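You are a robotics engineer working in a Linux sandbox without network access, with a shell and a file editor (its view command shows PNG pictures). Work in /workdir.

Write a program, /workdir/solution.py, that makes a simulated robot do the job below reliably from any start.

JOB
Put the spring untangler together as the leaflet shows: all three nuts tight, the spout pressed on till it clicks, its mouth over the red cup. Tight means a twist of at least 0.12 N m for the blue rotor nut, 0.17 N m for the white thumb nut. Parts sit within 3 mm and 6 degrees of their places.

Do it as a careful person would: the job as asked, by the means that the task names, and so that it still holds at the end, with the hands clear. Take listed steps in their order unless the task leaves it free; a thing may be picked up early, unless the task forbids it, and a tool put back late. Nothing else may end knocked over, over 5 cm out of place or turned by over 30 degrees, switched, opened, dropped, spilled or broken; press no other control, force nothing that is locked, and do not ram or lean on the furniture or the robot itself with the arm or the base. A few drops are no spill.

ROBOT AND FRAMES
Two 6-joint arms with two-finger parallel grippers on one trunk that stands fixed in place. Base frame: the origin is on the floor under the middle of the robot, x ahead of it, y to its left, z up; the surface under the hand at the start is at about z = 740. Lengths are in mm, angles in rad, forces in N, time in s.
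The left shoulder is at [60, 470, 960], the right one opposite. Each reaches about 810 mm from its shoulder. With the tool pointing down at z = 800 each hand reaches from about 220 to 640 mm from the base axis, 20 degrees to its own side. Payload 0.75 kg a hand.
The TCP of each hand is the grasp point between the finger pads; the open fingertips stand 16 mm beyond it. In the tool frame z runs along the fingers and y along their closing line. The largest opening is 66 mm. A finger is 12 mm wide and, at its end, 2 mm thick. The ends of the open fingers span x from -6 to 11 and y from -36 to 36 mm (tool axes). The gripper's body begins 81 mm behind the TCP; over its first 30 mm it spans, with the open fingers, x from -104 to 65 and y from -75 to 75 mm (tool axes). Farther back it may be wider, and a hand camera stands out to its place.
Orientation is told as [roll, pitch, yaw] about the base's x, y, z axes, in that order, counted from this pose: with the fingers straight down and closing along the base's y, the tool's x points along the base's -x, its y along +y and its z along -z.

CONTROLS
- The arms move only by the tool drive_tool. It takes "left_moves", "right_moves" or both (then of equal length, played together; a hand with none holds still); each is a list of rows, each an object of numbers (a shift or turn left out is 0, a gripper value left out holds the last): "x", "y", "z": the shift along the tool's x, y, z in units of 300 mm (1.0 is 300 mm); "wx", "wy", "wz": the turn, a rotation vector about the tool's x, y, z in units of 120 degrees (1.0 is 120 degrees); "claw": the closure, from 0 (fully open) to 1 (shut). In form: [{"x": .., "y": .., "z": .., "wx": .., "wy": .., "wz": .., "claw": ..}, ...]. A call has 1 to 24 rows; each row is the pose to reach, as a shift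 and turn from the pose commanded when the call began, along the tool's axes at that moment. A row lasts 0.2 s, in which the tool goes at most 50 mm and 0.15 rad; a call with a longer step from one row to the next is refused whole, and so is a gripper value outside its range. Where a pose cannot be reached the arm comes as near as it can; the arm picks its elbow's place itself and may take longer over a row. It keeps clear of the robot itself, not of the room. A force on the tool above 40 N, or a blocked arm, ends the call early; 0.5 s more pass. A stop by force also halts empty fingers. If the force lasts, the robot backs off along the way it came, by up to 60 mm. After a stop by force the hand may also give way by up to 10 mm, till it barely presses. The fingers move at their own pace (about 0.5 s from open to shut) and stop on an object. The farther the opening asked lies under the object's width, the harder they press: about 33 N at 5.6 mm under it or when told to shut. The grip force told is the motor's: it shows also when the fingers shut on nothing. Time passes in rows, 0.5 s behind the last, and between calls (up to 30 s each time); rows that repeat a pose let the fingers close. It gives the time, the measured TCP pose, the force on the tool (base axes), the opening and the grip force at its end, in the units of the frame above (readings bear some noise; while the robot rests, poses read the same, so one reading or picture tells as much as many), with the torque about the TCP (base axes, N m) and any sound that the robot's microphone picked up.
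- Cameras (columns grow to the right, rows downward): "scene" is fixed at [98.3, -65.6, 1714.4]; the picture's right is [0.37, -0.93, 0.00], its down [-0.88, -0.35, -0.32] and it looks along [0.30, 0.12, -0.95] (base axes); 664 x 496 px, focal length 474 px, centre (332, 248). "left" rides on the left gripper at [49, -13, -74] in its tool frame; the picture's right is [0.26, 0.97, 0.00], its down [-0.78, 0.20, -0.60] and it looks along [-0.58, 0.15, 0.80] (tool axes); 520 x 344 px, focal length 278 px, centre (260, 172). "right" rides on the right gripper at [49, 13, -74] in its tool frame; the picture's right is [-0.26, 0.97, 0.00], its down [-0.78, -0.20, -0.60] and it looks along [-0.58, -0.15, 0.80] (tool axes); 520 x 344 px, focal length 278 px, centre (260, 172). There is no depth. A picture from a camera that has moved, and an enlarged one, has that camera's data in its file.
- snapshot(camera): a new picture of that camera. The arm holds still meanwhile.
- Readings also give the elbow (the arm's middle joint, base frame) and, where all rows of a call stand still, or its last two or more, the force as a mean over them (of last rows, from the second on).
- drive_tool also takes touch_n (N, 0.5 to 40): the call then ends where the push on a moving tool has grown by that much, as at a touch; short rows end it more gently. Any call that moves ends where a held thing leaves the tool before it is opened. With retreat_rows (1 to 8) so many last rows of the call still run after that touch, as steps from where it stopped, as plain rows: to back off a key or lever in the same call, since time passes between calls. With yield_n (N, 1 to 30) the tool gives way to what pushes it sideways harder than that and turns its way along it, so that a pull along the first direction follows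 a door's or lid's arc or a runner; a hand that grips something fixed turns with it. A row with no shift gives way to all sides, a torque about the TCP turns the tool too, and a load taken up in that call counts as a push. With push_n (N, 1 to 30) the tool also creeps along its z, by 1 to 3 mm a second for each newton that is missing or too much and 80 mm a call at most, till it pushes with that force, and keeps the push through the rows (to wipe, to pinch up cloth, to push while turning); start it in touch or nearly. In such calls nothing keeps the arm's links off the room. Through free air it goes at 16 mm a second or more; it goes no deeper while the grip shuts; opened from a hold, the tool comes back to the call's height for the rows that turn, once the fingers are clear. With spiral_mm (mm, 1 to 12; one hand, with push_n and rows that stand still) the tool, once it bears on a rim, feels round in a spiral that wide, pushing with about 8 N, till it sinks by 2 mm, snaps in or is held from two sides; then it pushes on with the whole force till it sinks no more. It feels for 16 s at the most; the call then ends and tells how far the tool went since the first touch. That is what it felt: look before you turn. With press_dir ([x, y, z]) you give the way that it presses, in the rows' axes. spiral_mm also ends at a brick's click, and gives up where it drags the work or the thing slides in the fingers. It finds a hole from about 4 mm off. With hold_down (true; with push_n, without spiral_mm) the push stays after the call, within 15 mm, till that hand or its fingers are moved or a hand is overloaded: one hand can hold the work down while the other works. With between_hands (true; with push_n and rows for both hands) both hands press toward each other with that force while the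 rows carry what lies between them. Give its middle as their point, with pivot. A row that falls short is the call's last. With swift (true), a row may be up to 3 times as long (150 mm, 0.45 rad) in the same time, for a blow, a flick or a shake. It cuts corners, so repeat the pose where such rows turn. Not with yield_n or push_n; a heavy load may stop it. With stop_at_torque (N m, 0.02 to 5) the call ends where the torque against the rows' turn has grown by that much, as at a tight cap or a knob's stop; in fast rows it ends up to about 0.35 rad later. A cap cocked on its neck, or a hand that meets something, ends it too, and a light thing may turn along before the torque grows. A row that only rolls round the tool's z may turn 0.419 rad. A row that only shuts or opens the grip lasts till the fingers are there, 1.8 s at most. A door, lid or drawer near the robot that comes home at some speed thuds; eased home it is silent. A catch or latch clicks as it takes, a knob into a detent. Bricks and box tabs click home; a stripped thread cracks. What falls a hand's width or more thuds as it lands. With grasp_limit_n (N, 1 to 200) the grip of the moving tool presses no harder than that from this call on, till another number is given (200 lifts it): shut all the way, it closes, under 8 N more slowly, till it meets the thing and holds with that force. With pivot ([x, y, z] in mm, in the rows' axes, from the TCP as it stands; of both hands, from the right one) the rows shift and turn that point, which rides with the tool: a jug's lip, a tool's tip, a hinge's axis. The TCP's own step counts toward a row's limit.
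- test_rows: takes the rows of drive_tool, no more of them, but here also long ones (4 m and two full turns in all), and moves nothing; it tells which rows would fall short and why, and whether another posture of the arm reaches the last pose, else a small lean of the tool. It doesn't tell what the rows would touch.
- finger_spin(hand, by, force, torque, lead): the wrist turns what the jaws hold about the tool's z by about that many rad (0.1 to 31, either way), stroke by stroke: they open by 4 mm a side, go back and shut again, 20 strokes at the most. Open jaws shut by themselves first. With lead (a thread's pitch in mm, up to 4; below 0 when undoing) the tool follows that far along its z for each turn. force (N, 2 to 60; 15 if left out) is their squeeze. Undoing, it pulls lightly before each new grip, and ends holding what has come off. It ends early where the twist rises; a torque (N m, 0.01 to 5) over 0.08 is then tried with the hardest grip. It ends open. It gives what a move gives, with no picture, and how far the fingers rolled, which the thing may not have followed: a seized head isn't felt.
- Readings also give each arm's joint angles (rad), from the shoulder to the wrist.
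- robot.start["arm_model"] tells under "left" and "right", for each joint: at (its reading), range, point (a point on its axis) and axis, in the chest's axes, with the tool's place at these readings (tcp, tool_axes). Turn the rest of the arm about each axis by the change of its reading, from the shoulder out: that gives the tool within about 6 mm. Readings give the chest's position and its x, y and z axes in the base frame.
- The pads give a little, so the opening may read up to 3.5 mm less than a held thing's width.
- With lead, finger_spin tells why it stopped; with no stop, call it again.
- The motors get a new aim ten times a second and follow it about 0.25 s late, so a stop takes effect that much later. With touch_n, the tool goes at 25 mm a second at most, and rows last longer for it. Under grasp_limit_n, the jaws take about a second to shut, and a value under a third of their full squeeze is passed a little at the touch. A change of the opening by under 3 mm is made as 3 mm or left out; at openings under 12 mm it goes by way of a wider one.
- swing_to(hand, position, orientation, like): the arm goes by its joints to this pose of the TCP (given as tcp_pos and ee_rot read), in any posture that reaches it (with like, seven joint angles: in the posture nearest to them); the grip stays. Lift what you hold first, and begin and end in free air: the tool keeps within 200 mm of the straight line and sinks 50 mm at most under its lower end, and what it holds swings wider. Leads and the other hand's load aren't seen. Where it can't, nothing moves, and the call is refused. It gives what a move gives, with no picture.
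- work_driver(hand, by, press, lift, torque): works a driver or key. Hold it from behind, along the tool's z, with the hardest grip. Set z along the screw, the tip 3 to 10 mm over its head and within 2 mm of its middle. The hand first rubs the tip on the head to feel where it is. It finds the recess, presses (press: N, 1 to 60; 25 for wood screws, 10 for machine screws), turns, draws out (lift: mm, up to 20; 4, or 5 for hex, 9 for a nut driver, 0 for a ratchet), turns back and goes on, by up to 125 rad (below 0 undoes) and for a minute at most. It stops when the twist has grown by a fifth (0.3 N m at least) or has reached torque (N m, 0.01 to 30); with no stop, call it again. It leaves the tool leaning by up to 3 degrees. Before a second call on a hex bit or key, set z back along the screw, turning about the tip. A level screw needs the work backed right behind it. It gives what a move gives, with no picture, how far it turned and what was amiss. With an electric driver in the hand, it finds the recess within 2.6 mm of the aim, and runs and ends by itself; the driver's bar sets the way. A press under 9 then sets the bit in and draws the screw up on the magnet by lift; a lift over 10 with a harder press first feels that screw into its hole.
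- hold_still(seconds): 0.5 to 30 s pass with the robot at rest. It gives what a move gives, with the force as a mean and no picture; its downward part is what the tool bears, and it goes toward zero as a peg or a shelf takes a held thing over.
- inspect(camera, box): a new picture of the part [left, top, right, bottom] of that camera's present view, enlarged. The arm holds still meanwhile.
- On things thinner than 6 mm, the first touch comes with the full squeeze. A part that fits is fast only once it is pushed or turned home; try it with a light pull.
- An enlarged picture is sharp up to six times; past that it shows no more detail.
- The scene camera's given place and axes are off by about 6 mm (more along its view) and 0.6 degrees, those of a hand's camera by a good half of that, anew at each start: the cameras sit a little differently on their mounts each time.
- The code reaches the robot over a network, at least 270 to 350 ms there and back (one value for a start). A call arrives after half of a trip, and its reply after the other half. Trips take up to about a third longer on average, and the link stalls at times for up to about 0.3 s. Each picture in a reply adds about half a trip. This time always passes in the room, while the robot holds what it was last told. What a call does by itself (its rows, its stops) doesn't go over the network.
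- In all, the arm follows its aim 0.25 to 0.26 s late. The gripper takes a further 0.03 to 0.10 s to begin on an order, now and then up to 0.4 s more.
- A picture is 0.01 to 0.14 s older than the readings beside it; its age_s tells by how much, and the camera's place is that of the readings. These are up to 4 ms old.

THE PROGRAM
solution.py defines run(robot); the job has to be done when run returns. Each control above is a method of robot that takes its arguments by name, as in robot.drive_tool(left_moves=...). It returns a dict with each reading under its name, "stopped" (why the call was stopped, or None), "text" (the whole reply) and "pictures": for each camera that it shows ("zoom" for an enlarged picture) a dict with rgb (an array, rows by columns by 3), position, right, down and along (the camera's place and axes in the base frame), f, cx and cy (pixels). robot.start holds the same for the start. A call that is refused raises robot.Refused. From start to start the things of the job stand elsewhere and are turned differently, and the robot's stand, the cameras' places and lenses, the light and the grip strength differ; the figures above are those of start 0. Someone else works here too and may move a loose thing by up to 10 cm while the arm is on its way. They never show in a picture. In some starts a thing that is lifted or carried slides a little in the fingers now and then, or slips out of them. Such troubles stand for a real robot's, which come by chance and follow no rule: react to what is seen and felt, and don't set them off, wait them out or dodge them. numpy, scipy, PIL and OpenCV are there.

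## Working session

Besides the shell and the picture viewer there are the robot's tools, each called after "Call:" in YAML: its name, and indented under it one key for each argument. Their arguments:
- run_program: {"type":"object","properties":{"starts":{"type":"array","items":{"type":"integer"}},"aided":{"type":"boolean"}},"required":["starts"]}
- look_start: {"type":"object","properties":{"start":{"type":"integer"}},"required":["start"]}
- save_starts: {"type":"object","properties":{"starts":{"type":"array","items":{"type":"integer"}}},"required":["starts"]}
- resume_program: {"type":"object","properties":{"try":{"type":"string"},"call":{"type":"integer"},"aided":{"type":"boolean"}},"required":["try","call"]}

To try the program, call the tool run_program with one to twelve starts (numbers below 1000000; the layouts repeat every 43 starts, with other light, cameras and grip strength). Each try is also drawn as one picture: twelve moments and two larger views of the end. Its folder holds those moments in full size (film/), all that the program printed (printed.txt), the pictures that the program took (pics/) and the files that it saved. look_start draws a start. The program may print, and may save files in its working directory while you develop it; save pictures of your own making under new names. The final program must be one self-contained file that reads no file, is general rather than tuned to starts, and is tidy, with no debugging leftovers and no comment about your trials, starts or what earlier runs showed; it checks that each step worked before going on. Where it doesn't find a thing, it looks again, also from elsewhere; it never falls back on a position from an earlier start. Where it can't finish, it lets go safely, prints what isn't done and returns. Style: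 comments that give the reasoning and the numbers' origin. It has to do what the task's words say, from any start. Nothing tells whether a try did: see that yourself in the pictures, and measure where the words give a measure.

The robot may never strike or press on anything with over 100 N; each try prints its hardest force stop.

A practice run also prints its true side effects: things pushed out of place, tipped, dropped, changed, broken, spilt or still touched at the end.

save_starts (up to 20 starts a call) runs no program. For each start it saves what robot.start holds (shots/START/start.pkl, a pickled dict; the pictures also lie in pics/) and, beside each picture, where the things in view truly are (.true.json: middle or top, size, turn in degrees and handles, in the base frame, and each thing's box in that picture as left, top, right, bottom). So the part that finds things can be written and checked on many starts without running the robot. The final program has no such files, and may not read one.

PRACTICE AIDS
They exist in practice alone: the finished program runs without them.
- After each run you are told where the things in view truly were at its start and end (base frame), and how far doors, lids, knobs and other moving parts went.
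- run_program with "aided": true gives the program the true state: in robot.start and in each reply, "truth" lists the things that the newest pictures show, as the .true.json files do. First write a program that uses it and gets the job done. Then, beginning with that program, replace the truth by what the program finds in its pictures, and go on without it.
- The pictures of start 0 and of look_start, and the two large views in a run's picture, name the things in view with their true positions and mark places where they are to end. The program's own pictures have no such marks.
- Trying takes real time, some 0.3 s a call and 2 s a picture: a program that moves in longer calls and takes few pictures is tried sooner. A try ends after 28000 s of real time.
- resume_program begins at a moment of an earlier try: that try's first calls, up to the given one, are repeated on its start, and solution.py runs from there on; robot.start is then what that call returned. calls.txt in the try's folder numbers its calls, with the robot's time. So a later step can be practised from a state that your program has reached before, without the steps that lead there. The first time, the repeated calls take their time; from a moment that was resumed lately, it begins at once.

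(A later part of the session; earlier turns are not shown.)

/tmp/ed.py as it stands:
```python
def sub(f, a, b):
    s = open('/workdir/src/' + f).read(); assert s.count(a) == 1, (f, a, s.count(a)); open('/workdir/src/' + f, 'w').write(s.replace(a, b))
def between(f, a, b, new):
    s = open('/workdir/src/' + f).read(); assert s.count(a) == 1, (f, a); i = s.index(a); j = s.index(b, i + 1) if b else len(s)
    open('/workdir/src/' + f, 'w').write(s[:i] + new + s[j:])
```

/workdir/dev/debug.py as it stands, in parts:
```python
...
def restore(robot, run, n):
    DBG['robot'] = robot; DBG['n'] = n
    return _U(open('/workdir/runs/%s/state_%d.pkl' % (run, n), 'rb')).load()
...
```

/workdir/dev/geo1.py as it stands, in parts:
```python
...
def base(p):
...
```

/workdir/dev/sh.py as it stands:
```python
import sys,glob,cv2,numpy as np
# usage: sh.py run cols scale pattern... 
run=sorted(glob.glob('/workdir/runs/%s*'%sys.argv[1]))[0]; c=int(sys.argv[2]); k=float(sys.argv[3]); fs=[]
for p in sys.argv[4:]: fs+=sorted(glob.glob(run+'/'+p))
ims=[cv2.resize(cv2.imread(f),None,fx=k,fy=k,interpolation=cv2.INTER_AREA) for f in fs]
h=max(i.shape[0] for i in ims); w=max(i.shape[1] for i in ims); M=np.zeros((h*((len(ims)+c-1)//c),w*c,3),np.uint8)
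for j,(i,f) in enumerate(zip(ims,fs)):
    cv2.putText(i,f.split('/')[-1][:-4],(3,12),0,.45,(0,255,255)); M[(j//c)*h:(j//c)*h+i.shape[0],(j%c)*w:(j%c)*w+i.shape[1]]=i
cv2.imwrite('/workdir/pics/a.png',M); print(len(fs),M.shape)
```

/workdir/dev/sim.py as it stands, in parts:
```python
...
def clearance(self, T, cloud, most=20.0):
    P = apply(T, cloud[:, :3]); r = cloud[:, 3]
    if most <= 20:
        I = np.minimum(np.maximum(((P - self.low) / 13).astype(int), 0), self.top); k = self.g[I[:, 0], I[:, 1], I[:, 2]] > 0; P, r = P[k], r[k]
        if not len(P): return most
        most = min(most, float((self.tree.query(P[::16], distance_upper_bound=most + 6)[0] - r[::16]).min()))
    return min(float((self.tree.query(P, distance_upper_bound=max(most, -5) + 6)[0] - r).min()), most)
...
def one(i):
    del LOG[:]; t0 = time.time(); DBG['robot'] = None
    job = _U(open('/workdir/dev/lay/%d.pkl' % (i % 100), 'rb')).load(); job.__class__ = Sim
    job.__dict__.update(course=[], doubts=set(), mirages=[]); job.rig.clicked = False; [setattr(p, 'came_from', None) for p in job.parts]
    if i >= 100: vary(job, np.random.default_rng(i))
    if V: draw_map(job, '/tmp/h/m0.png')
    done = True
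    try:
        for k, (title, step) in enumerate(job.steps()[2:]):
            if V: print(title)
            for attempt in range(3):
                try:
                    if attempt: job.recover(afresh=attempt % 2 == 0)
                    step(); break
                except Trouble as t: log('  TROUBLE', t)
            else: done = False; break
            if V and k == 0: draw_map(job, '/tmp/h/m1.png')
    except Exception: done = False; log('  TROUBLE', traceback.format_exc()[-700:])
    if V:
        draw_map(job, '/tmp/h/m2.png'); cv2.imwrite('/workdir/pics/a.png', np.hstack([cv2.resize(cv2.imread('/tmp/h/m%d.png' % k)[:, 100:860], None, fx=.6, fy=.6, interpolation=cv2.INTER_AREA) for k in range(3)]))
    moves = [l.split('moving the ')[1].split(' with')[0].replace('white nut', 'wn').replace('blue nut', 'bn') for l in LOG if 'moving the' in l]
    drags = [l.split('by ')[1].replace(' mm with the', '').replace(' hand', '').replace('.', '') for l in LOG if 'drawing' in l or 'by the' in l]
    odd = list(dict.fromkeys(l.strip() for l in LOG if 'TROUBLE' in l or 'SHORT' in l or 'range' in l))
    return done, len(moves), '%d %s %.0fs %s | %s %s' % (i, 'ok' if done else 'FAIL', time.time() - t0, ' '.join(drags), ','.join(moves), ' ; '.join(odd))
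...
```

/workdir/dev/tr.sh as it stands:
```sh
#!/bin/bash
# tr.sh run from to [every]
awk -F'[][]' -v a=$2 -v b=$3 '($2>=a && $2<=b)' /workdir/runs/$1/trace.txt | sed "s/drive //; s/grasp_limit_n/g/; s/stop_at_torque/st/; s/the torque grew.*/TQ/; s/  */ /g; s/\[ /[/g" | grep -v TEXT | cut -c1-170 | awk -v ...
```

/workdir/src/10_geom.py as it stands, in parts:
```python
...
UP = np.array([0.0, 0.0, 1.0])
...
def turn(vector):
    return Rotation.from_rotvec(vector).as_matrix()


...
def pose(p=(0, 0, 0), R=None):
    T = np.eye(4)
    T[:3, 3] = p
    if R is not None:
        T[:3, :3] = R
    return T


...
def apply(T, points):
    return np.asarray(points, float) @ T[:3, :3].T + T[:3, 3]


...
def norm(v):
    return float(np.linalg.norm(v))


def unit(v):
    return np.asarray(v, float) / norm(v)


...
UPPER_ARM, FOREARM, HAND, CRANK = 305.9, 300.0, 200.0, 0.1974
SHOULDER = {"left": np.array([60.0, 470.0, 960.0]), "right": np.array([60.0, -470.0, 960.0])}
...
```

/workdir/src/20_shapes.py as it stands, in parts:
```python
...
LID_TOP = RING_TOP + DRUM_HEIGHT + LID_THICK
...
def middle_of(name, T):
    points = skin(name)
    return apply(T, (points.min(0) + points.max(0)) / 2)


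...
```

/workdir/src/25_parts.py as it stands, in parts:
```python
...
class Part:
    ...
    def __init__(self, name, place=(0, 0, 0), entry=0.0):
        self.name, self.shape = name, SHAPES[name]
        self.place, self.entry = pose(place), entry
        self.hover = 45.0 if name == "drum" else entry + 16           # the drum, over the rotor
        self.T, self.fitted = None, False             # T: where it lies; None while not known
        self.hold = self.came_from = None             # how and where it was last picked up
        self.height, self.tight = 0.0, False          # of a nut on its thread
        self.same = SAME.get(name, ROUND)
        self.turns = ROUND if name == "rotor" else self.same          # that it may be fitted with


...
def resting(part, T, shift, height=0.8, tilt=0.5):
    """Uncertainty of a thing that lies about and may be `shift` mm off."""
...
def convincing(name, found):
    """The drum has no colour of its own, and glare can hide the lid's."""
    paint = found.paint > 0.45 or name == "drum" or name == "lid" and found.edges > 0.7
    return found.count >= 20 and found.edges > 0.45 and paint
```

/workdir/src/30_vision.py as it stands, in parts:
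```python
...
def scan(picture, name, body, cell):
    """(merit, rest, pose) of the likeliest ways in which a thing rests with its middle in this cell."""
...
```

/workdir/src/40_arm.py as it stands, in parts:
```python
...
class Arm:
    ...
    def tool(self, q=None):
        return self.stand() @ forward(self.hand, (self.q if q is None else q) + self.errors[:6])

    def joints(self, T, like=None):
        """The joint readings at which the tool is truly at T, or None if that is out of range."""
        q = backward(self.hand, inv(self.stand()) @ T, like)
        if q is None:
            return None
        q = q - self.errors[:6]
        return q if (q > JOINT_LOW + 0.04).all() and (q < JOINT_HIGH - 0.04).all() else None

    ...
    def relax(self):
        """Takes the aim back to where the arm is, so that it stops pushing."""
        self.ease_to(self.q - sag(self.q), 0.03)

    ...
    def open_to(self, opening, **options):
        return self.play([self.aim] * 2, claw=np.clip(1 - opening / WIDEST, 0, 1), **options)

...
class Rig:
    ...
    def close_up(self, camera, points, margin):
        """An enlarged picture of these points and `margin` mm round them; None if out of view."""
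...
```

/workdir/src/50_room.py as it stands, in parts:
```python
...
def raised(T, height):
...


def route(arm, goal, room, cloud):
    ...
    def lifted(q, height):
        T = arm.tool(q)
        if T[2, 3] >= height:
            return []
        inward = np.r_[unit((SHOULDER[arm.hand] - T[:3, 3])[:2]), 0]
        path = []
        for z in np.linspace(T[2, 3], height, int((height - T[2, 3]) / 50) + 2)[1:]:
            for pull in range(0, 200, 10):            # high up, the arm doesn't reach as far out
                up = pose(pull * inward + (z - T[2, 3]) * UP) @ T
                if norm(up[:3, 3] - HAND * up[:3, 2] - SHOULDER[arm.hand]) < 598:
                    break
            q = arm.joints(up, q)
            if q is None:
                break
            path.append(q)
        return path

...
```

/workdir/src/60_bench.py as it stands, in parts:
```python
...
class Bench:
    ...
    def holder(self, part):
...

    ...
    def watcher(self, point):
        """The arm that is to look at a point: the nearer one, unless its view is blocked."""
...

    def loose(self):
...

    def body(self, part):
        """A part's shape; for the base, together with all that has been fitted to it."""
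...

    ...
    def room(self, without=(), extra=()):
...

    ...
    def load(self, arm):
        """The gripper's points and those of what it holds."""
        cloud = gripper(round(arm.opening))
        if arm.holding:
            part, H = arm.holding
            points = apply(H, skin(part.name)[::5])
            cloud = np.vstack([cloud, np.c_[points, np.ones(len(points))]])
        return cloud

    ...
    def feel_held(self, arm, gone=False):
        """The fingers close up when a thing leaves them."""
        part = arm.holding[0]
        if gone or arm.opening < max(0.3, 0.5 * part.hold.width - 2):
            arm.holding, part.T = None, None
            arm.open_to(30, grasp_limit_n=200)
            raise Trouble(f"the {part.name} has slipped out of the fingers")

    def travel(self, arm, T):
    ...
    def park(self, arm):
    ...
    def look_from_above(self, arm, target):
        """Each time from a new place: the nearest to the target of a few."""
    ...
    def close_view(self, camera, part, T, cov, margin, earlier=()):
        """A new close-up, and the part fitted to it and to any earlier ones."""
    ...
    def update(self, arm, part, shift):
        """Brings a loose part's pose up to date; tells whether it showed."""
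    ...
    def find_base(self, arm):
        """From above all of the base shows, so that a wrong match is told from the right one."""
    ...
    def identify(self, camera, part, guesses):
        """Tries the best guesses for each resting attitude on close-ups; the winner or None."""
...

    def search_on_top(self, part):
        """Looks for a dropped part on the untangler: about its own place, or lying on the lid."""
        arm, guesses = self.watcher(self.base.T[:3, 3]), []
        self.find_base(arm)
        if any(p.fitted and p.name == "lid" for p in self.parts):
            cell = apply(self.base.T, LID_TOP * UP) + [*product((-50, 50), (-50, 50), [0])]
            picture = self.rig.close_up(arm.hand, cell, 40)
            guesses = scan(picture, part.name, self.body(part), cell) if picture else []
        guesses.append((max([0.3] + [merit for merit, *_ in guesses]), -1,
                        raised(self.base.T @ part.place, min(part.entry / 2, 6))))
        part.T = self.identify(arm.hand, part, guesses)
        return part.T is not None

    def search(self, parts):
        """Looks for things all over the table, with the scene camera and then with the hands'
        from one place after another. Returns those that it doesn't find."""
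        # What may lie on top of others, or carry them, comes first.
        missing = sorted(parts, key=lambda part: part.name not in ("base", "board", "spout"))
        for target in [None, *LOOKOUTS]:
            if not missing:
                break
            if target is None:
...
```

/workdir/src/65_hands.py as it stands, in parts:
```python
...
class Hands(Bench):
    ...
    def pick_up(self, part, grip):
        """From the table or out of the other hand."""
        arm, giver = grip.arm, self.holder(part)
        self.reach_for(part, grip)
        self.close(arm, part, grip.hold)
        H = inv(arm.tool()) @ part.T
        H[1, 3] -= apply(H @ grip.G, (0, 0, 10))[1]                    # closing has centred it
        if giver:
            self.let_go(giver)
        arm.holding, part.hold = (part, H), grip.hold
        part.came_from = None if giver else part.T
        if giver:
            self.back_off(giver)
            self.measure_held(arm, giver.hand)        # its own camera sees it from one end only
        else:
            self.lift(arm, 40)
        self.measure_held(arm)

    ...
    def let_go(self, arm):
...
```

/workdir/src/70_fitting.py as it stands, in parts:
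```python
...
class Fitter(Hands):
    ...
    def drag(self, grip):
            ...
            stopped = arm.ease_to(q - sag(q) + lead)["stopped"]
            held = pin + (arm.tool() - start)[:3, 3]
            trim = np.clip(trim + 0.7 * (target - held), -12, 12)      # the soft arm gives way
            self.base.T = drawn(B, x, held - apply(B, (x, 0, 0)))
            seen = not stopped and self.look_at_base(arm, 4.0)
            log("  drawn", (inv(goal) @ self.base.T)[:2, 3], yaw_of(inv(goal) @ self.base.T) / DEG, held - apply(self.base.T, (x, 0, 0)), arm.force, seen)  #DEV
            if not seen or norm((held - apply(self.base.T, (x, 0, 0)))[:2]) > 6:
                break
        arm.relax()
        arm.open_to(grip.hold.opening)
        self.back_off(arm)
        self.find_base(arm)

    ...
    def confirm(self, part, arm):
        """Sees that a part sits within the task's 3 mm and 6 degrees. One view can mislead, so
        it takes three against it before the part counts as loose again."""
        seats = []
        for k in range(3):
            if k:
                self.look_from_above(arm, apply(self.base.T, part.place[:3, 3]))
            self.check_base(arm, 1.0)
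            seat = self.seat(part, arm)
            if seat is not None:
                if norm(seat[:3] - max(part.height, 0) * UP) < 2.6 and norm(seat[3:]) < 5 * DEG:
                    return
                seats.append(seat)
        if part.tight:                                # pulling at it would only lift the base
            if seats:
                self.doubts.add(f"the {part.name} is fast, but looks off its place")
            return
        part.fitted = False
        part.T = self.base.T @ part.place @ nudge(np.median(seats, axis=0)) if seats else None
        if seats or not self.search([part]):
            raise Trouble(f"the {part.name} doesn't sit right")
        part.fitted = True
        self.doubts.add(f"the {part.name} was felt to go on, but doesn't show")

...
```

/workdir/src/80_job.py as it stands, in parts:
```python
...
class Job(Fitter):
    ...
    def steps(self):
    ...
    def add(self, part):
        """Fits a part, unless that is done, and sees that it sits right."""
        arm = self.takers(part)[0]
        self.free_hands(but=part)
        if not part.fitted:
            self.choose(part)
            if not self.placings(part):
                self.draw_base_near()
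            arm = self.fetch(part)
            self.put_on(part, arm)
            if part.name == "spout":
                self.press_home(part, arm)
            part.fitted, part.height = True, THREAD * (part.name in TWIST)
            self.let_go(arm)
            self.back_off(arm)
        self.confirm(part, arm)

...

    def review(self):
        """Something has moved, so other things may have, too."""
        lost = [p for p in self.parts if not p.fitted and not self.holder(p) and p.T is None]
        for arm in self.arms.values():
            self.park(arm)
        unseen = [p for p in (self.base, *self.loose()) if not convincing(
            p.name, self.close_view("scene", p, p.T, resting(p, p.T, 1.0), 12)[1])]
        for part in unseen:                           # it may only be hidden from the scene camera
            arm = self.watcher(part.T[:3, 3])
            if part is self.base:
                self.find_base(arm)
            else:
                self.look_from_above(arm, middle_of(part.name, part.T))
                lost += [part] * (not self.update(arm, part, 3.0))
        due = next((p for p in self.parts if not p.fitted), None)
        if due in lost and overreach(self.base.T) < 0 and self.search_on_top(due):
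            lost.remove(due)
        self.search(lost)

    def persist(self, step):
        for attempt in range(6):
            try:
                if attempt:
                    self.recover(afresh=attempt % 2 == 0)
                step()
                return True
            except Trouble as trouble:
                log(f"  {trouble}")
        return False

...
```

```bash
cd /workdir && python3 dev/sh.py 031_start4 3 0.8 'fits/0832_*' 'fits/0835_*' 'fits/0851_*' 'fits/0855_*' 'fits/0863_*' 'fits/0884_*'; dev/tr.sh 031_start4 830 856 | grep -v fit | cut -c1-130;  dev/tr.sh 031_start6 146 163 | cut -c1-150
```

```text
6 (550, 1248, 3)
[831] l 23 [446.9 145. 983.7] F [-9.9 9.9 -3.8] M [-0.13 -0.12 0. ] o 45.9 32.6 
[834] l 13 [315. 155.7 1016.4] F [4.3 -7.9 2.1] M [0.1 0.14 0.1 ] o 45.9 33.2 
[836] l 13 [250.3 398.6 1100.9] F [3.9 -1.3 3.2] M [0. -0.21 0.02] o 45.9 33.1 
[850] l 10 [350. 174. 983.2] F [-5.4 4.6 -1.6] M [0.11 0.07 -0.07] o 45.9 33.5 
[852] l 19 [413.5 104.6 977.5] F [-6.1 6.3 -2.7] M [-0.15 -0.06 0.01] o 45.9 33.1 
[854] l 4 [406.3 83.8 970.3] F [-6.2 8.6 -2.5] M [-0.17 -0.06 -0.09] o 45.9 33.1 
[855] # the base is nowhere to be seen
[856] l 15 [250.8 400.4 1102.6] F [4.6 -1.8 3. ] M [0. -0.16 0.02] o 45.9 32.9 
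[146] l 1 [344.3 135.8 782. ] F [-0.4 0.4 1. ] M [-0.17 -0.18 0.03] o 15.6 0.1 
[146] home True 1
[147] fit rotor left f663 e0.82 p0.98 n197 [0.02 -0.02 -0.44] [0.04 0.23 0.05] [342.57 159.14 739.41] 0.1s
[147] fit rotor left f663 e0.65 p0.98 n201 [0.01 -0.02 -0.45] [0.02 0.18 -0.66] [342.57 159.15 739.41] 0.1s
[147] fit rotor left f663 e0.62 p0.98 n196 [-0. -0.02 -0.46] [0.05 0.13 0.23] [342.57 159.15 739.4 ] 0.1s
[147] fit rotor left f663 e0.60 p0.98 n202 [-0. -0.02 -0.46] [0.09 0.15 0.18] [342.57 159.15 739.4 ] 0.2s
[147] fit rotor left f663 e0.66 p0.98 n202 [-0.01 -0.02 -0.45] [0.12 0.1 0.26] [342.57 159.15 739.4 ] 0.2s
[147] fit rotor left f663 e0.65 p0.98 n205 [-0.01 -0.02 -0.44] [0.18 0.06 3.16] [342.57 159.15 739.41] 0.2s
[148] l 6 [345.5 135.8 762.3] F [0.3 -0.3 3.4] M [0.15 0.18 0. ] o 15.6 0.0 
[148] home True 0
[149] l 2 [345.6 136. 762. ] F [0.1 0.5 6.6] M [0.08 0.19 0.05] o 1.7 32.2 {'g': 200} 
[150] l 5 [343.7 137.4 771.3] F [0.6 1. -5.3] M [-0.17 -0.11 0.02] o 1.7 33.1 
[151] l 6 [345.4 136.1 799.4] F [0.9 -0.4 -4. ] M [-0.17 -0.14 0.01] o 1.7 33.2 
[152] fit rotor left f531 e0.80 p0.96 n177 [-0.6 -0.25 -0.39] [0.01 0.28 0.28] [342.85 159.13 776.69] 0.1s
[153] l 9 [307.5 280.9 791.8] F [4.3 -4. -4. ] M [0.12 0.2 0.04] o 1.7 33.0 
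[154] fit rotor left f534 e0.81 p1.00 n176 [-0.26 -0.11 0.02] [-0.21 -0.33 -0.25] [291.07 297.66 768.99] 0.3s
[155] l 7 [307. 284.2 765.6] F [1.5 -1.3 3.2] M [0.15 0.19 -0.07] o 1.7 32.9 
[155] home True 0
[156] l 4 [307.3 284.2 761.7] F [-2.6 1.9 20.5] M [0.1 0.27 0.04] o 1.7 33.1 
[157] l 2 [307. 284.6 760.2] F [1.9 -0.5 3.5] M [0.22 0.23 -0.05] o 15.6 0.1 {'g': 200} stopped in row 1 (left hand): the force on the tool passed its
[158] l 7 [305.6 285.6 779.5] F [-0.5 0. -6.1] M [-0.16 -0.17 0.02] o 15.6 0.0 
[159] l 5 [305.5 286.6 813.5] F [0.8 0.4 -5.7] M [-0.21 -0.18 0.04] o 15.6 0.1 
[160] fit rotor left f752 e0.85 p1.00 n206 [-0.29 0.22 0.58] [0.09 0.12 0.15] [290.19 300.83 739.53] 0.3s
[160] fit rotor left f752 e0.68 p1.00 n208 [-0.23 0.27 0.56] [0.1 0.05 -2.76] [290.19 300.82 739.5 ] 0.1s
[160] fit rotor left f752 e0.65 p1.00 n204 [-0.16 0.32 0.55] [0.1 0.01 -2.06] [290.19 300.82 739.49] 0.1s
[160] fit rotor left f752 e0.64 p1.00 n209 [-0.06 0.36 0.57] [0.1 -0.04 -1.87] [290.19 300.83 739.52] 0.1s
[160] fit rotor left f752 e0.66 p1.00 n212 [0.03 0.36 0.57] [0.08 -0.05 -0.23] [290.19 300.82 739.52] 0.1s
[160] fit rotor left f752 e0.70 p1.00 n212 [0.12 0.34 0.57] [0.09 -0.06 1.21] [290.19 300.83 739.52] 0.2s
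[160] # moving the spout with the left hand
[161] l 2 [306. 286. 814.4] F [-0.9 0.6 -4.9] M [-0.13 -0.19 0. ] o 28.9 0.0 {'g': 200} 
[162] l 20 [319.9 49.8 816.4] F [-5.4 6.7 0.7] M [-0.01 -0.05 -0.02] o 28.9 0.1 
[163] l 2 [320.4 48.3 816.9] F [-4.5 7.8 1.2] M [-0.2 -0.14 0.04] o 66.0 0.0 
```

View /workdir/pics/a.png

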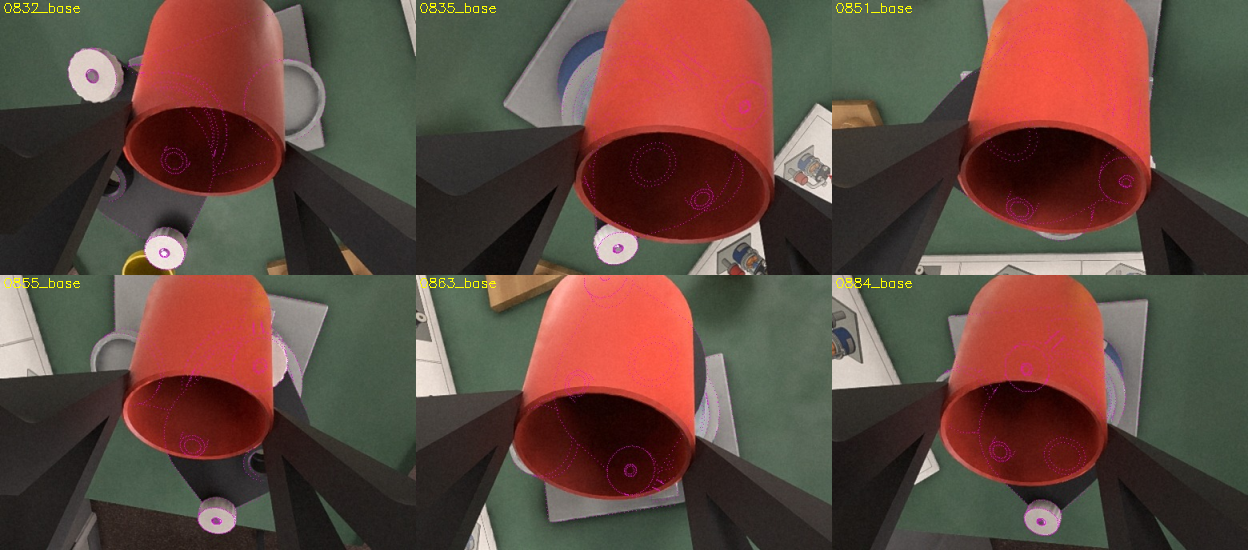

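```bash
cd /workdir && ls runs/031_start6/*.pkl | tr '\n' ' '; cat > /tmp/r.py <<'E'
import sys; sys.argv=['x']
exec(open('/workdir/dev/sim.py').read().split("if __name__")[0])
import glob
N=max(n for n in [int(f.split('_')[-1][:-4]) for f in glob.glob('/workdir/runs/031_start6/state_*.pkl')] if n<653)
job = restore(None, '031_start6', N); job.__class__ = Sim; V=True
_route=route
def route(arm,goal,room,cloud):
    p,s=_route(arm,goal,room,cloud)
    if s>0:
        print('short',s,arm.hand,arm.tool()[:3,3],arm.tool(goal)[:3,3])
        for q in p[::2]: T=arm.tool(q); print('   ',T[:3,3].round(),round(room.clearance(T,cloud),1),round(np.degrees(np.arccos(-T[2,2]))),q.round(2))
    return p,s
try: job.steps()[job.next_step][1]()
except Trouble as t: print(t)
E
export OMP_NUM_THREADS=1 OPENBLAS_NUM_THREADS=1; python3 /tmp/r.py
```

```text
runs/031_start6/homes.pkl runs/031_start6/moves.pkl runs/031_start6/state_0.pkl runs/031_start6/state_138.pkl runs/031_start6/state_227.pkl runs/031_start6/state_260.pkl runs/031_start6/state_392.pkl runs/031_start6/state_439.pkl runs/031_start6/state_486.pkl runs/031_start6/state_604.pkl runs/031_start6/state_756.pkl runs/031_start6/state_788.pkl runs/031_start6/state_829.pkl runs/031_start6/state_87.pkl runs/031_start6/state_895.pkl runs/031_start6/state_928.pkl   moving the white nut with the right hand
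short 1.811104504453862 left [ 250.  400. 1100.] [410.16 -10.19 815.  ]
    [ 250.  400. 1110.] 20.0 0 [ 0.34 -0.51  1.88  0.04  1.75  0.35]
    [ 250.  400. 1130.] 20.0 0 [ 0.34 -0.5   1.81  0.04  1.81  0.35]
    [ 250.  400. 1150.] 20.0 0 [ 0.34 -0.48  1.72  0.04  1.88  0.35]
    [ 257.  393. 1164.] 20.0 0 [ 0.36 -0.44  1.64  0.04  1.91  0.33]
    [ 270.  377. 1172.] 20.0 0 [ 0.4  -0.37  1.56  0.04  1.93  0.28]
    [ 283.  361. 1179.] 20.0 0 [ 0.45 -0.31  1.49  0.04  1.94  0.22]
    [ 294.  343. 1184.] 20.0 0 [ 0.49 -0.24  1.41  0.04  1.95  0.17]
    [ 304.  324. 1188.] 20.0 0 [ 0.53 -0.18  1.33  0.04  1.97  0.12]
    [ 313.  303. 1190.] 20.0 0 [ 0.57 -0.11  1.25  0.04  1.98  0.07]
    [ 321.  282. 1191.] 20.0 0 [ 0.62 -0.04  1.17  0.04  1.99  0.02]
    [ 327.  260. 1191.] 20.0 0 [ 0.66  0.02  1.09  0.04  2.01 -0.03]
    [ 331.  238. 1190.] 20.0 0 [ 0.7   0.09  1.01  0.04  2.02 -0.08]
    [ 334.  215. 1187.] 20.0 0 [ 0.75  0.15  0.94  0.04  2.03 -0.13]
    [ 334.  192. 1183.] 20.0 0 [ 0.79  0.22  0.86  0.04  2.05 -0.18]
    [ 333.  168. 1178.] 20.0 0 [ 0.83  0.28  0.78  0.04  2.06 -0.23]
    [ 330.  145. 1172.] 20.0 0 [ 0.87  0.35  0.7   0.04  2.07 -0.28]
    [ 325.  122. 1164.] 20.0 0 [ 0.92  0.41  0.62  0.04  2.09 -0.33]
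    [ 328.  103. 1148.] 20.0 0 [ 0.94  0.47  0.58  0.04  2.07 -0.36]
    [ 340.   86. 1123.] 20.0 0 [ 0.94  0.52  0.58  0.04  2.01 -0.36]
    [ 352.   70. 1095.] 20.0 0 [ 0.94  0.58  0.59  0.04  1.95 -0.36]
    [ 363.   54. 1061.] 20.0 0 [ 0.94  0.63  0.61  0.04  1.87 -0.36]
    [ 375.   38. 1012.] 20.0 0 [ 0.94  0.68  0.69  0.04  1.74 -0.36]
    [383.  27. 979.] 20.0 0 [ 0.94  0.74  0.7   0.04  1.68 -0.36]
    [390.  18. 951.] 20.0 0 [ 0.94  0.8   0.68  0.04  1.64 -0.36]
    [396.  10. 926.] 20.0 0 [ 0.94  0.86  0.65  0.04  1.61 -0.36]
    [401.   3. 897.] 20.0 0 [ 0.94  0.92  0.64  0.04  1.56 -0.36]/tmp/r.py:11: RuntimeWarning: invalid value encountered in arccos
  for q in p[::2]: T=arm.tool(q); print('   ',T[:3,3].round(),round(room.clearance(T,cloud),1),round(np.degrees(np.arccos(-T[2,2]))),q.round(2))
Traceback (most recent call last):
  File "/tmp/r.py", line 13, in <module>
    try: job.steps()[job.next_step][1]()
         ~~~~~~~~~~~~~~~~~~~~~~~~~~~~~^^
  File "/workdir/src/80_job.py", line 19, in <lambda>
    ("screw the second white nut tight", lambda: self.add_nut(twin)),
                                                 ~~~~~~~~~~~~^^^^^^
  File "/workdir/src/80_job.py", line 49, in add_nut
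    self.add(part)
    ~~~~~~~~^^^^^^
  File "/workdir/src/80_job.py", line 38, in add
    arm = self.fetch(part)
  File "/workdir/src/70_fitting.py", line 191, in fetch
    self.pick_up(part, grip)
    ~~~~~~~~~~~~^^^^^^^^^^^^
  File "/workdir/src/65_hands.py", line 123, in pick_up
    self.reach_for(part, grip)
    ~~~~~~~~~~~~~~^^^^^^^^^^^^
  File "/workdir/src/65_hands.py", line 89, in reach_for
    self.travel(arm, backed(part.T @ grip.G, HOVER))
    ~~~~~~~~~~~^^^^^^^^^^^^^^^^^^^^^^^^^^^^^^^^^^^^^
  File "/workdir/src/60_bench.py", line 109, in travel
    path, short = route(arm, goal, room, self.load(arm))
                  ~~~~~^^^^^^^^^^^^^^^^^^^^^^^^^^^^^^^^^
  File "/tmp/r.py", line 11, in route
    for q in p[::2]: T=arm.tool(q); print('   ',T[:3,3].round(),round(room.clearance(T,cloud),1),round(np.degrees(np.arccos(-T[2,2]))),q.round(2))
                                                                                                 ~~~~~^^^^^^^^^^^^^^^^^^^^^^^^^^^^^^^^
ValueError: cannot convert float NaN to integer
```

```bash
cd /workdir && python3 - <<'E'
import cv2,glob,numpy as np
ims=[]
for s,pat in ((5,'spout'),(9,'spout'),(16,'base'),(8,'drum')):
    fs=sorted(glob.glob('runs/031_start%d/fits/*%s*'%(s,pat)))
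    n={5:(830,1170),9:(946,990),16:(504,509),8:(585,630)}[s]
    print(s,[f.split('/')[-1][:4] for f in fs if n[0]<=int(f.split('/')[-1][:4])<=n[1]])
E
dev/tr.sh 031_start9 946 990 | grep "fit spout\|#" | cut -c1-130; dev/tr.sh 031_start8 584 660 | grep "fit drum\|#" | cut -c1-130;  dev/tr.sh 031_start9 738 850 | grep "fit cup\|#" | cut -c1-130
```

```text
5 ['0837', '0838', '0839', '0840', '0841', '0842', '0843', '0844', '0858', '0859', '0860', '0861', '0862', '0863', '0864', '0865', '0866', '0867', '0868', '0869', '0876', '0877', '0878', '0879', '0880', '0881', '0882', '0883', '0884', '0885', '0886', '0887', '0895', '0896', '0897', '0898', '0899', '0900', '0908', '0909', '0910', '0911', '0912', '0913', '0914', '0915', '0916', '0917', '0918', '0919', '0926', '0927', '0928', '0929', '0930', '0931', '0932', '0933', '0934', '0935', '0943', '0944', '0945', '0946', '0947', '0948', '0949', '0950', '0951', '0952', '0953', '0954', '0961', '0962', '0963', '0964', '0965', '0966', '0967', '0968', '0969', '0970', '0971', '0972', '0986', '0987', '0988', '0989', '0990', '0991', '0992', '0993', '0994', '0995', '0996', '0997', '1004', '1005', '1006', '1007', '1008', '1009', '1010', '1011', '1012', '1013', '1014', '1015', '1024', '1025', '1026', '1027', '1028', '1029', '1030', '1031', '1032', '1033', '1040', '1041', '1042', '1043', '1044', '1045', '1046', '1047', '1048', '1049', '1050', '1051', '1058', '1059', '1060', '1061', '1062', '1063', '1064', '1065', '1066', '1067', '1068', '1069', '1078', '1079', '1080', '1081', '1082', '1083', '1084', '1085', '1086', '1087', '1088', '1089', '1097', '1098', '1099', '1100', '1101', '1102', '1103', '1104', '1105', '1106', '1114', '1115', '1116', '1117', '1118', '1119', '1120', '1121', '1122', '1123', '1137', '1138', '1139', '1140', '1141', '1142',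 '1143', '1144', '1145', '1146', '1147', '1148', '1156', '1157', '1158', '1159', '1160', '1161', '1162', '1163', '1164', '1165', '1166', '1167']
9 ['0954', '0955', '0956', '0957', '0958', '0959', '0960', '0961', '0975', '0976', '0977', '0978', '0979', '0980', '0981', '0982', '0983', '0984', '0985', '0986']
16 ['0505', '0508']
8 ['0596', '0610', '0611', '0619', '0626', '0627', '0628', '0629']
[946] # the spout has slipped out of the fingers
[954] fit spout left f645 e0.26 p0.77 n127 [-3. -6.12 21.11] [1.12 17.83 8.28] [462.15 144.28 895.03] 0.2s
[955] fit spout left f730 e0.26 p0.79 n140 [-1.1 2.12 9.9 ] [10.23 11.45 -2.06] [458.88 134.81 897.56] 0.1s
[956] fit spout left f541 e0.31 p0.25 n143 [5.36 14.73 -5.29] [7.57 -4.43 1.72] [469.01 136.38 890.74] 0.1s
[957] fit spout left f543 e0.30 p0.23 n111 [3.27 -11.97 -0.88] [-10.11 -4.45 8.73] [459.06 129.97 890.29] 0.1s
[958] fit spout left f525 e0.14 p0.77 n117 [-7.41 4.79 9.35] [29.14 7.9 -1.6 ] [488.96 183.33 896.54] 0.1s
[959] fit spout left f539 e0.25 p0.87 n92 [1.63 6.1 -1.03] [17.36 -3.01 1.71] [490.04 181.35 890.04] 0.1s
[960] fit spout left f641 e0.31 p0.49 n74 [7.77 -10.84 -1.4 ] [-1.98 5.4 19.97] [442.11 166.73 889.84] 0.1s
[961] fit spout left f698 e0.26 p0.45 n90 [-3.49 6.4 2.81] [-12.19 5.89 -12.99] [436.22 167.72 894.71] 0.2s
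[975] fit spout scene f3404 e0.22 p1.00 n176 [-11.88 -1.05 2.73] [-15.67 -2.46 -4.92] [413.92 35.7 760.45] 0.2s
[976] fit spout scene f3407 e0.21 p1.00 n169 [-0.28 -2.58 0.19] [-3.23 -0.24 2.82] [414.87 35.24 758.06] 0.2s
[977] fit spout scene f3404 e0.24 p1.00 n193 [9.58 2.4 1.44] [7.27 -0.79 -3.09] [398.03 97.23 758.17] 0.3s
[978] fit spout scene f3407 e0.21 p1.00 n178 [0.79 1.01 0.07] [5.68 -0.03 1.18] [398.49 96.54 757.41] 0.3s
[979] fit spout scene f3404 e0.70 p1.00 n122 [6.75 1.82 -10.11] [7.76 -10.18 0.21] [516.29 168.99 758.67] 0.2s
[980] fit spout scene f3404 e0.77 p1.00 n129 [-0.82 2.3 0.26] [-0.07 0.17 -5.85] [517.64 169.6 753.86] 0.1s
[981] fit spout scene f3407 e0.33 p0.98 n128 [4.75 -5.87 1.93] [-15.74 -2.46 2.36] [391.01 128.8 754.91] 0.2s
[982] fit spout scene f3404 e0.27 p0.99 n112 [1.16 -0.5 1.55] [-10.43 1.63 -3.67] [392.52 130.14 754.45] 0.1s
[983] fit spout scene f3438 e0.15 p1.00 n178 [-2.18 -7.02 8.01] [-51.63 2.07 -6.2 ] [380.61 -378.44 744.06] 0.1s
[984] fit spout scene f3404 e0.22 p1.00 n163 [2.9 -6.85 1.58] [-21.41 -1.42 0.44] [386.88 -376.03 740.95] 0.1s
[985] fit spout scene f3404 e0.51 p1.00 n108 [-5.82 -0.25 7.24] [1.91 9.97 1.07] [482.6 109.57 760.98] 0.2s
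[986] fit spout scene f3404 e0.56 p1.00 n102 [1.35 -7.71 2.64] [3.5 4.73 16.06] [485.4 109.71 753.15] 0.1s
[986] # no hand can get at the spout
[584] # the drum has slipped out of the fingers
[596] fit drum left f688 e0.45 p0.00 n285 [-9.15 -0.28 -3.35] [-0.18 8.85 -0. ] [406.56 131.87 810.96] 0.2s
[610] fit drum scene f4076 e0.52 p0.00 n136 [4.56 -0.29 1.14] [0.11 0.17 -0. ] [425.25 128.46 751.14] 0.2s
[611] fit drum scene f4113 e0.57 p0.00 n440 [-1.43 5.55 -4.18] [1.96 4.19 0. ] [639.96 160.82 781.43] 0.1s
[619] fit drum left f909 e0.00 p0.00 n0 [-5.72 -14.9 -12.37] [0.17 -0.11 0. ] [403.89 139.94 737.63] 0.1s
[626] fit drum left f938 e0.28 p0.00 n142 [5.3 -3.5 0.81] [1.73 -2.25 0. ] [404.16 131.81 750.81] 0.2s
[627] fit drum left f869 e0.36 p0.00 n215 [2.07 -0.45 -7.33] [1.05 -0.43 -0. ] [382.85 -14.15 732.67] 0.1s
[628] fit drum left f975 e0.17 p0.00 n77 [-10.77 -7.62 -2.15] [0.21 -0.13 0. ] [394.06 169.47 747.85] 0.1s
[629] fit drum left f919 e0.83 p0.01 n184 [-2.35 2.88 0.47] [-0.2 0.15 0. ] [353.51 96.31 792.35] 0.2s
[629] # no hand can get at the drum
[643] fit drum left f683 e0.48 p0.38 n242 [-2.05 4.58 -2.18] [3.26 0.89 0. ] [399.01 136.77 812.14] 0.2s
[647] fit drum left f543 e0.75 p0.00 n217 [0.51 -2.54 -1.18] [0.34 0.14 -0. ] [403.1 139.43 811.24] 0.3s
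[651] fit drum left f466 e0.71 p0.25 n192 [0.11 0.1 0.18] [0.2 0.12 -0. ] [403.13 139.66 811.44] 0.1s
[658] fit drum left f389 e0.59 p0.00 n258 [-0.49 0.33 1.01] [-0.38 0.15 0. ] [401.73 140.22 848.72] 0.1s
[738] # the cup has slipped out of the fingers
[747] fit cup left f956 e0.61 p0.00 n113 [-11.03 3.71 -10.89] [1.52 -3.18 0. ] [470.77 83.87 804.14] 0.2s
[761] fit cup scene f3404 e0.40 p1.00 n261 [1.92 0.69 0.23] [3.3 -1.58 0. ] [482.94 15.06 740.23] 0.2s
[762] fit cup scene f3407 e0.32 p1.00 n164 [4.44 4.92 2.28] [0.62 1.81 -0.01] [485.47 9.45 785.72] 0.2s
[763] fit cup scene f3438 e0.26 p1.00 n252 [-0.04 2.42 -0.28] [3.25 0.23 -0. ] [494.26 34.42 768.42] 0.2s
[764] fit cup scene f3404 e0.40 p0.70 n169 [3.14 12.48 0.87] [-1.48 1.02 0. ] [501.72 -1.84 760.86] 0.2s
[771] fit cup left f1389 e0.23 p0.94 n119 [0.53 -1.05 -0.27] [0.6 0.11 -0. ] [481.56 15.42 788.27] 0.2s
[772] fit cup left f1338 e0.39 p0.97 n132 [-0.21 3.98 1.39] [4.94 0.3 -0. ] [461.84 29.74 766.97] 0.2s
[773] fit cup left f1363 e0.29 p0.97 n244 [1.17 0.86 1.9 ] [1.75 -0.27 -0.01] [482.2 15.23 741.9 ] 0.2s
[774] fit cup left f1448 e0.30 p0.55 n269 [-0.81 -6.25 2.15] [-8.96 -1.48 -0. ] [535.12 -18.9 764.81] 0.1s
[782] fit cup left f1006 e0.53 p1.00 n139 [-1.35 -0.13 -0.93] [2.38 2.19 0. ] [479.68 14.5 788.93] 0.1s
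[783] fit cup left f996 e0.34 p1.00 n264 [2.4 -2.11 -6.76] [1.21 0.87 -0. ] [483.42 12.26 733.24] 0.2s
[784] fit cup left f1006 e0.40 p0.87 n268 [-3.84 7.18 0.61] [5.17 3.14 0. ] [504.88 19.85 767.84] 0.2s
[784] # moving the cup with the right hand
[790] fit cup right f551 e0.59 p1.00 n75 [0.29 2.54 0.53] [0. -0.02 0. ] [481.25 12.98 787.47] 0.1s
[794] fit cup right f467 e0.39 p1.00 n75 [-0.88 -0.13 0.56] [0.08 0.01 0. ] [480.39 13.11 787.33] 0.1s
[795] fit cup right f350 e0.65 p1.00 n75 [-0.51 0.32 0.74] [4.67 -2.61 -0. ] [480.77 12.67 787.15] 0.1s
[805] fit cup right f342 e0.43 p1.00 n75 [1.19 -0.2 -1.47] [1.6 -1.6 -0.01] [484.54 14.56 826.2 ] 0.1s
[806] fit cup right f278 e0.58 p1.00 n87 [1.04 0.1 -2.66] [6.05 0.56 -0. ] [484.45 14.15 827.37] 0.1s
[808] fit cup right f334 e0.49 p1.00 n140 [0.01 1.5 -1.97] [7.24 -0.94 0. ] [330.13 -29.17 822.97] 0.1s
[814] fit cup right f535 e0.40 p1.00 n142 [5.36 8.6 2.18] [-0.04 0.29 -0. ] [335.31 -28.87 791.63] 0.2s
[815] fit cup right f436 e0.65 p1.00 n133 [2.5 8.51 15.95] [-5.29 2.89 0.01] [336.98 -30.49 777.77] 0.1s
[815] # no hand can get at the cup
[824] fit cup left f919 e0.47 p0.00 n235 [-3.52 15.07 -13. ] [31.8 6.66 0.06] [483.83 79.01 802.03] 0.2s
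[838] fit cup scene f3407 e0.24 p0.89 n271 [3.2 18.69 -2.92] [-0.16 -0.88 0. ] [317.37 -47.58 760.8 ] 0.1s
[839] fit cup scene f3404 e0.31 p0.51 n270 [-1.25 -5.75 1.74] [-0.3 0.03 0. ] [306.77 -39.13 765.25] 0.1s
[847] fit cup left f1542 e0.30 p0.71 n186 [4.36 -11.78 -2.02] [6.05 0.11 -0.01] [326.79 -6.11 759.64] 0.1s
[848] fit cup left f1505 e0.87 p0.78 n216 [-19.37 -10.69 0.43] [-0.34 0.36 -0. ] [334.98 -29.07 740.43] 0.1s
[849] fit cup left f1505 e0.90 p0.80 n150 [-14.23 5.74 -1.44] [-0.42 -0.59 0. ] [335.75 -28.49 789.44] 0.1s
```

```bash
cd /workdir && python3 dev/sh.py 031_start9 3 0.8 'fits/0782_*' 'fits/0790_*' 'fits/0808_*' 'fits/0815_*' 'fits/0848_*' 'fits/0980_*'; dev/tr.sh 031_start3 186 222 | grep "fit lid\|#" | cut -c1-130; dev/tr.sh 031_start12 500 545 | grep "fit white\|#" | cut -c1-130
```

```text
6 (794, 1593, 3)
[188] # moving the lid with the left hand
[193] fit lid left f456 e0.09 p0.13 n329 [7.45 6.12 -0.02] [-0.06 0.03 5.01] [403.38 190.83 739.98] 0.2s
[194] fit lid left f399 e0.16 p0.47 n291 [25.76 12.49 6.45] [-0.3 1.95 -6.46] [392.23 174.97 746.45] 0.2s
[194] # the lid isn't where it was
[217] fit lid scene f3305 e0.72 p1.00 n320 [8.5 1.32 12.74] [-0.1 -0.67 1.95] [399.96 116.7 749.26] 0.7s
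[218] fit lid scene f3305 e0.79 p1.00 n341 [-3.14 -4.09 -2.2 ] [0.13 -0.04 -1.82] [400.91 117.41 737.8 ] 0.8s
[218] # moving the lid with the left hand
[222] fit lid left f599 e0.84 p0.70 n222 [-0.16 0.38 -0.41] [-0.05 0.38 -0.05] [400.61 116.75 739.59] 0.1s
[505] fit white nut left f937 e0.54 p1.00 n132 [-0.17 -0.01 -0.22] [0.13 0.03 -0. ] [298.77 300.13 739.78] 0.1s
[508] fit white nut left f1006 e0.04 p0.00 n132 [0.29 -0.22 0.03] [-0.01 0.01 -0. ] [299. 299.9 740.02] 0.1s
[509] fit white nut left f475 e0.17 p0.00 n17 [-44.29 8.57 -5.01] [-0.27 -1.45 -0. ] [254.42 308.7 734.97] 0.1s
[509] # the white nut isn't where it was
[512] fit white nut scene f4071 e0.81 p0.95 n134 [0.01 -0. 0.06] [-0.02 0.11 0. ] [324.28 43.09 740.06] 0.1s
[521] fit white nut left f1195 e0.40 p0.75 n135 [0.6 1.09 0.84] [11.01 -1.46 0. ] [371.83 120.07 901.44] 0.1s
[522] fit white nut left f1661 e0.15 p0.26 n81 [1.52 8.42 -1.93] [-1.52 4.83 0. ] [399.84 91.41 894.02] 0.1s
[523] fit white nut left f1471 e0.44 p0.98 n135 [-0.82 1.08 1.99] [-0.25 4.88 0. ] [373.12 154.83 902.86] 0.2s
[538] fit white nut scene f4076 e0.83 p1.00 n135 [0.54 0.56 0.46] [-0.5 0.18 -0. ] [374.78 285.5 740.46] 0.1s
[539] fit white nut scene f4071 e0.74 p1.00 n138 [-2.52 -3.62 -1.31] [-0.57 3.82 -0. ] [669.79 -257.95 754.62] 0.2s
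[540] fit white nut scene f4071 e0.53 p0.93 n148 [-1.23 1.03 -0.29] [-0.36 -0.1 -0. ] [376.04 286.94 755.29] 0.1s
[541] fit white nut scene f4071 e0.64 p1.00 n136 [-1.86 -3.82 0.81] [-1.31 0.94 0. ] [670.35 -213.43 753.96] 0.1s
[542] fit white nut scene f4071 e0.39 p0.84 n135 [-0.81 -0.33 -0.33] [-0.29 0.06 -0. ] [500.84 -358.2 739.67] 0.1s
```

View /workdir/pics/a.png

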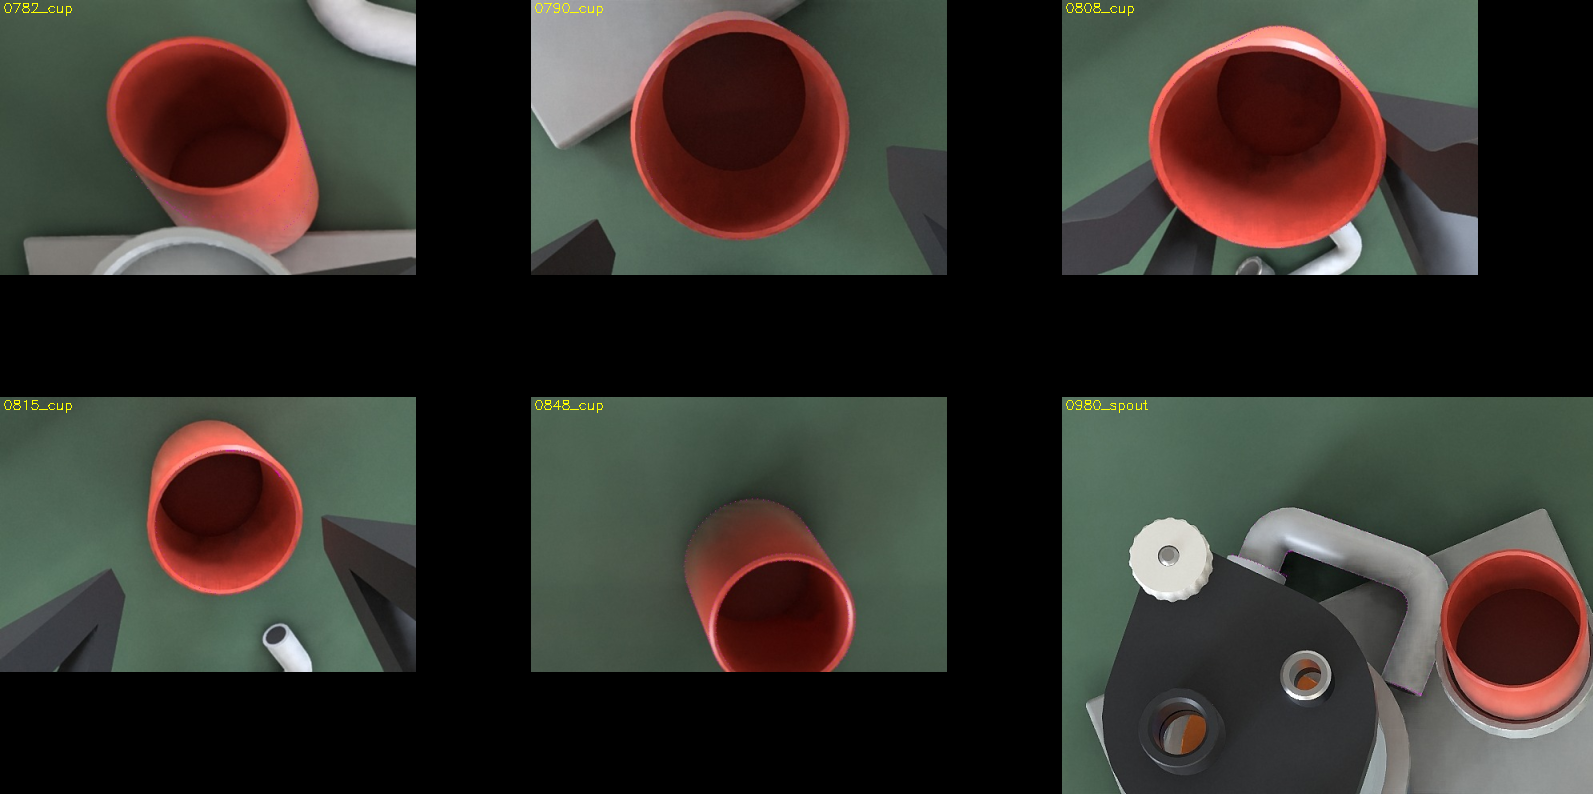

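```bash
cd /workdir && grep -n "^HAND\|HAND =" src/10_geom.py; cat > /tmp/e3.py <<'E'
exec(open('/workdir/dev/ed.py').read())
sub('60_bench.py', '''            arm.holding, part.T = None, None
            arm.open_to(30, grasp_limit_n=200)
''', '''            arm.holding, part.T = None, None
            part.astray = norm((arm.tool() - self.base.T)[:2, 3]) < 150
            arm.open_to(part.hold.opening, grasp_limit_n=200)
''')
sub('25_parts.py', '''        self.height, self.tight = 0.0, False ''', '''        self.astray = False                           # whether it may have landed on the untangler
        self.height, self.tight = 0.0, False ''')
sub('65_hands.py', '''        arm.holding, part.hold = (part, H), grip.hold
''', '''        arm.holding, part.hold, part.astray = (part, H), grip.hold, False
''')
sub('70_fitting.py', '''        part.fitted = False
        part.T = self.base.T @ part.place @ nudge''', '''        part.fitted, part.astray = False, True
        part.T = self.base.T @ part.place @ nudge''')
sub('65_hands.py', '''        arm.relax()
        self.let_go(arm)
''', '''        self.let_go(arm)
''')
sub('65_hands.py', '''        part, H = arm.holding
        part.T, arm.holding = arm.tool() @ H, None
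''', '''        part, H = arm.holding
        part.T, arm.holding = arm.tool() @ H, None
        arm.relax()                                   # else the hand would drop as it opens
''')
between('50_room.py', '        inward = np.r_[unit((SHOULDER', '            q = arm.joints(up, q)', '''        axis, path = unit(np.cross(UP, SHOULDER[arm.hand] - T[:3, 3])), []
        for z in np.linspace(T[2, 3], height, int((height - T[2, 3]) / 50) + 2)[1:]:
            for lean in np.arange(0, 0.8, 0.04):      # high up, the wrist doesn't reach as far out
                up = pose((*T[:2, 3], z), turn(lean * axis) @ T[:3, :3])
                if norm(up[:3, 3] - HAND * up[:3, 2] - SHOULDER[arm.hand]) < 598:
                    break
''')
between('60_bench.py', '    def search_on_top(self, part):', '    def search(self, parts):', '''    def search_on_top(self, part):
        """Looks for a dropped part on the untangler: about its own place, or lying on top."""
        place = self.base.T @ part.place
        level = LID_TOP if part.name == "cup" else part.place[2, 3]
        cell = apply(self.base.T, level * UP) + [*product((-35, 35), (-35, 35), [0])]
        arm = self.watcher(place[:3, 3])
        self.look_from_above(arm, place[:3, 3])
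        picture = self.rig.close_up(arm.hand, cell, 50)
        guesses = scan(picture, part.name, self.body(part), cell) if picture else []
        guesses.append((max([0.3] + [merit for merit, *_ in guesses]), -1,
                        raised(place, min(part.entry / 2, 6))))
        part.T = self.identify(arm.hand, part, guesses)

''')
sub('25_parts.py', '''    return found.count >= 20 and found.edges > 0.45 and paint''', '''    return found.count >= (300 if name == "base" else 20) and found.edges > 0.45 and paint''')
between('80_job.py', '    def review(self):', '    def persist', '''    def review(self):
        """Something has moved, so other things may have, too."""
        lost = [p for p in self.parts if not p.fitted and not self.holder(p) and p.T is None]
        due = next((p for p in self.parts if not p.fitted), None)
        known = [self.base, *self.loose()]
        if due in lost and due.astray:
            self.search_on_top(due)
            lost = [p for p in lost if p.T is None]
        for arm in self.arms.values():
            self.park(arm)
        unseen = [p for p in known if not convincing(
            p.name, self.close_view("scene", p, p.T, resting(p, p.T, 1.0), 12)[1])]
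        for part in unseen:                           # it may only be hidden from the scene camera
            arm = self.watcher(part.T[:3, 3])
            if part is self.base:
                self.find_base(arm)
            else:
                self.look_from_above(arm, middle_of(part.name, part.T))
                lost += [part] * (not self.update(arm, part, 3.0))
        self.search(lost)

''')
sub('/../dev/sim.py', "[setattr(p, 'came_from', None) for p in job.parts]", "[p.__dict__.update(came_from=None, astray=False) for p in job.parts]")
E
python3 /tmp/e3.py; sed -i 's/,round(np.degrees(np.arccos(-T\[2,2\]))),/,/' /tmp/r.py; export OMP_NUM_THREADS=1 OPENBLAS_NUM_THREADS=1; python3 /tmp/r.py | head; timeout 560 python3 dev/sim.py -q 0-17 100-117
```

```text
24:HANDS = ("left", "right")
  moving the white nut with the right hand
short 0.12890317953481834 left [ 250.  400. 1100.] [410.16 -10.19 815.  ]
    [ 250.  400. 1110.] 20.0 [ 0.34 -0.51  1.88  0.04  1.75  0.35]
    [ 250.  400. 1130.] 20.0 [ 0.34 -0.5   1.81  0.04  1.81  0.35]
    [ 250.  400. 1150.] 20.0 [ 0.34 -0.48  1.72  0.04  1.88  0.35]
    [ 261.  391. 1163.] 20.0 [ 0.36 -0.44  1.65  0.04  1.89  0.33]
    [ 284.  373. 1169.] 20.0 [ 0.4  -0.37  1.57  0.04  1.85  0.28]
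    [ 305.  352. 1175.] 20.0 [ 0.44 -0.3   1.5   0.04  1.82  0.23]
    [ 325.  330. 1179.] 20.0 [ 0.48 -0.24  1.43  0.04  1.78  0.19]
    [ 343.  306. 1182.] 20.0 [ 0.52 -0.17  1.36  0.04  1.74  0.14]
102 FAIL 14s [-68  72] left the dish | rotor,bn,drum,wn TROUBLE no hand can get at the white nut ; TROUBLE the white nut is nowhere to be seen
115 ok 22s [-28 -53] right the shaft | cup,funnel,rotor,wn,wn TROUBLE the left arm has no clear way
ok 35 of 36 moves 4.3
```

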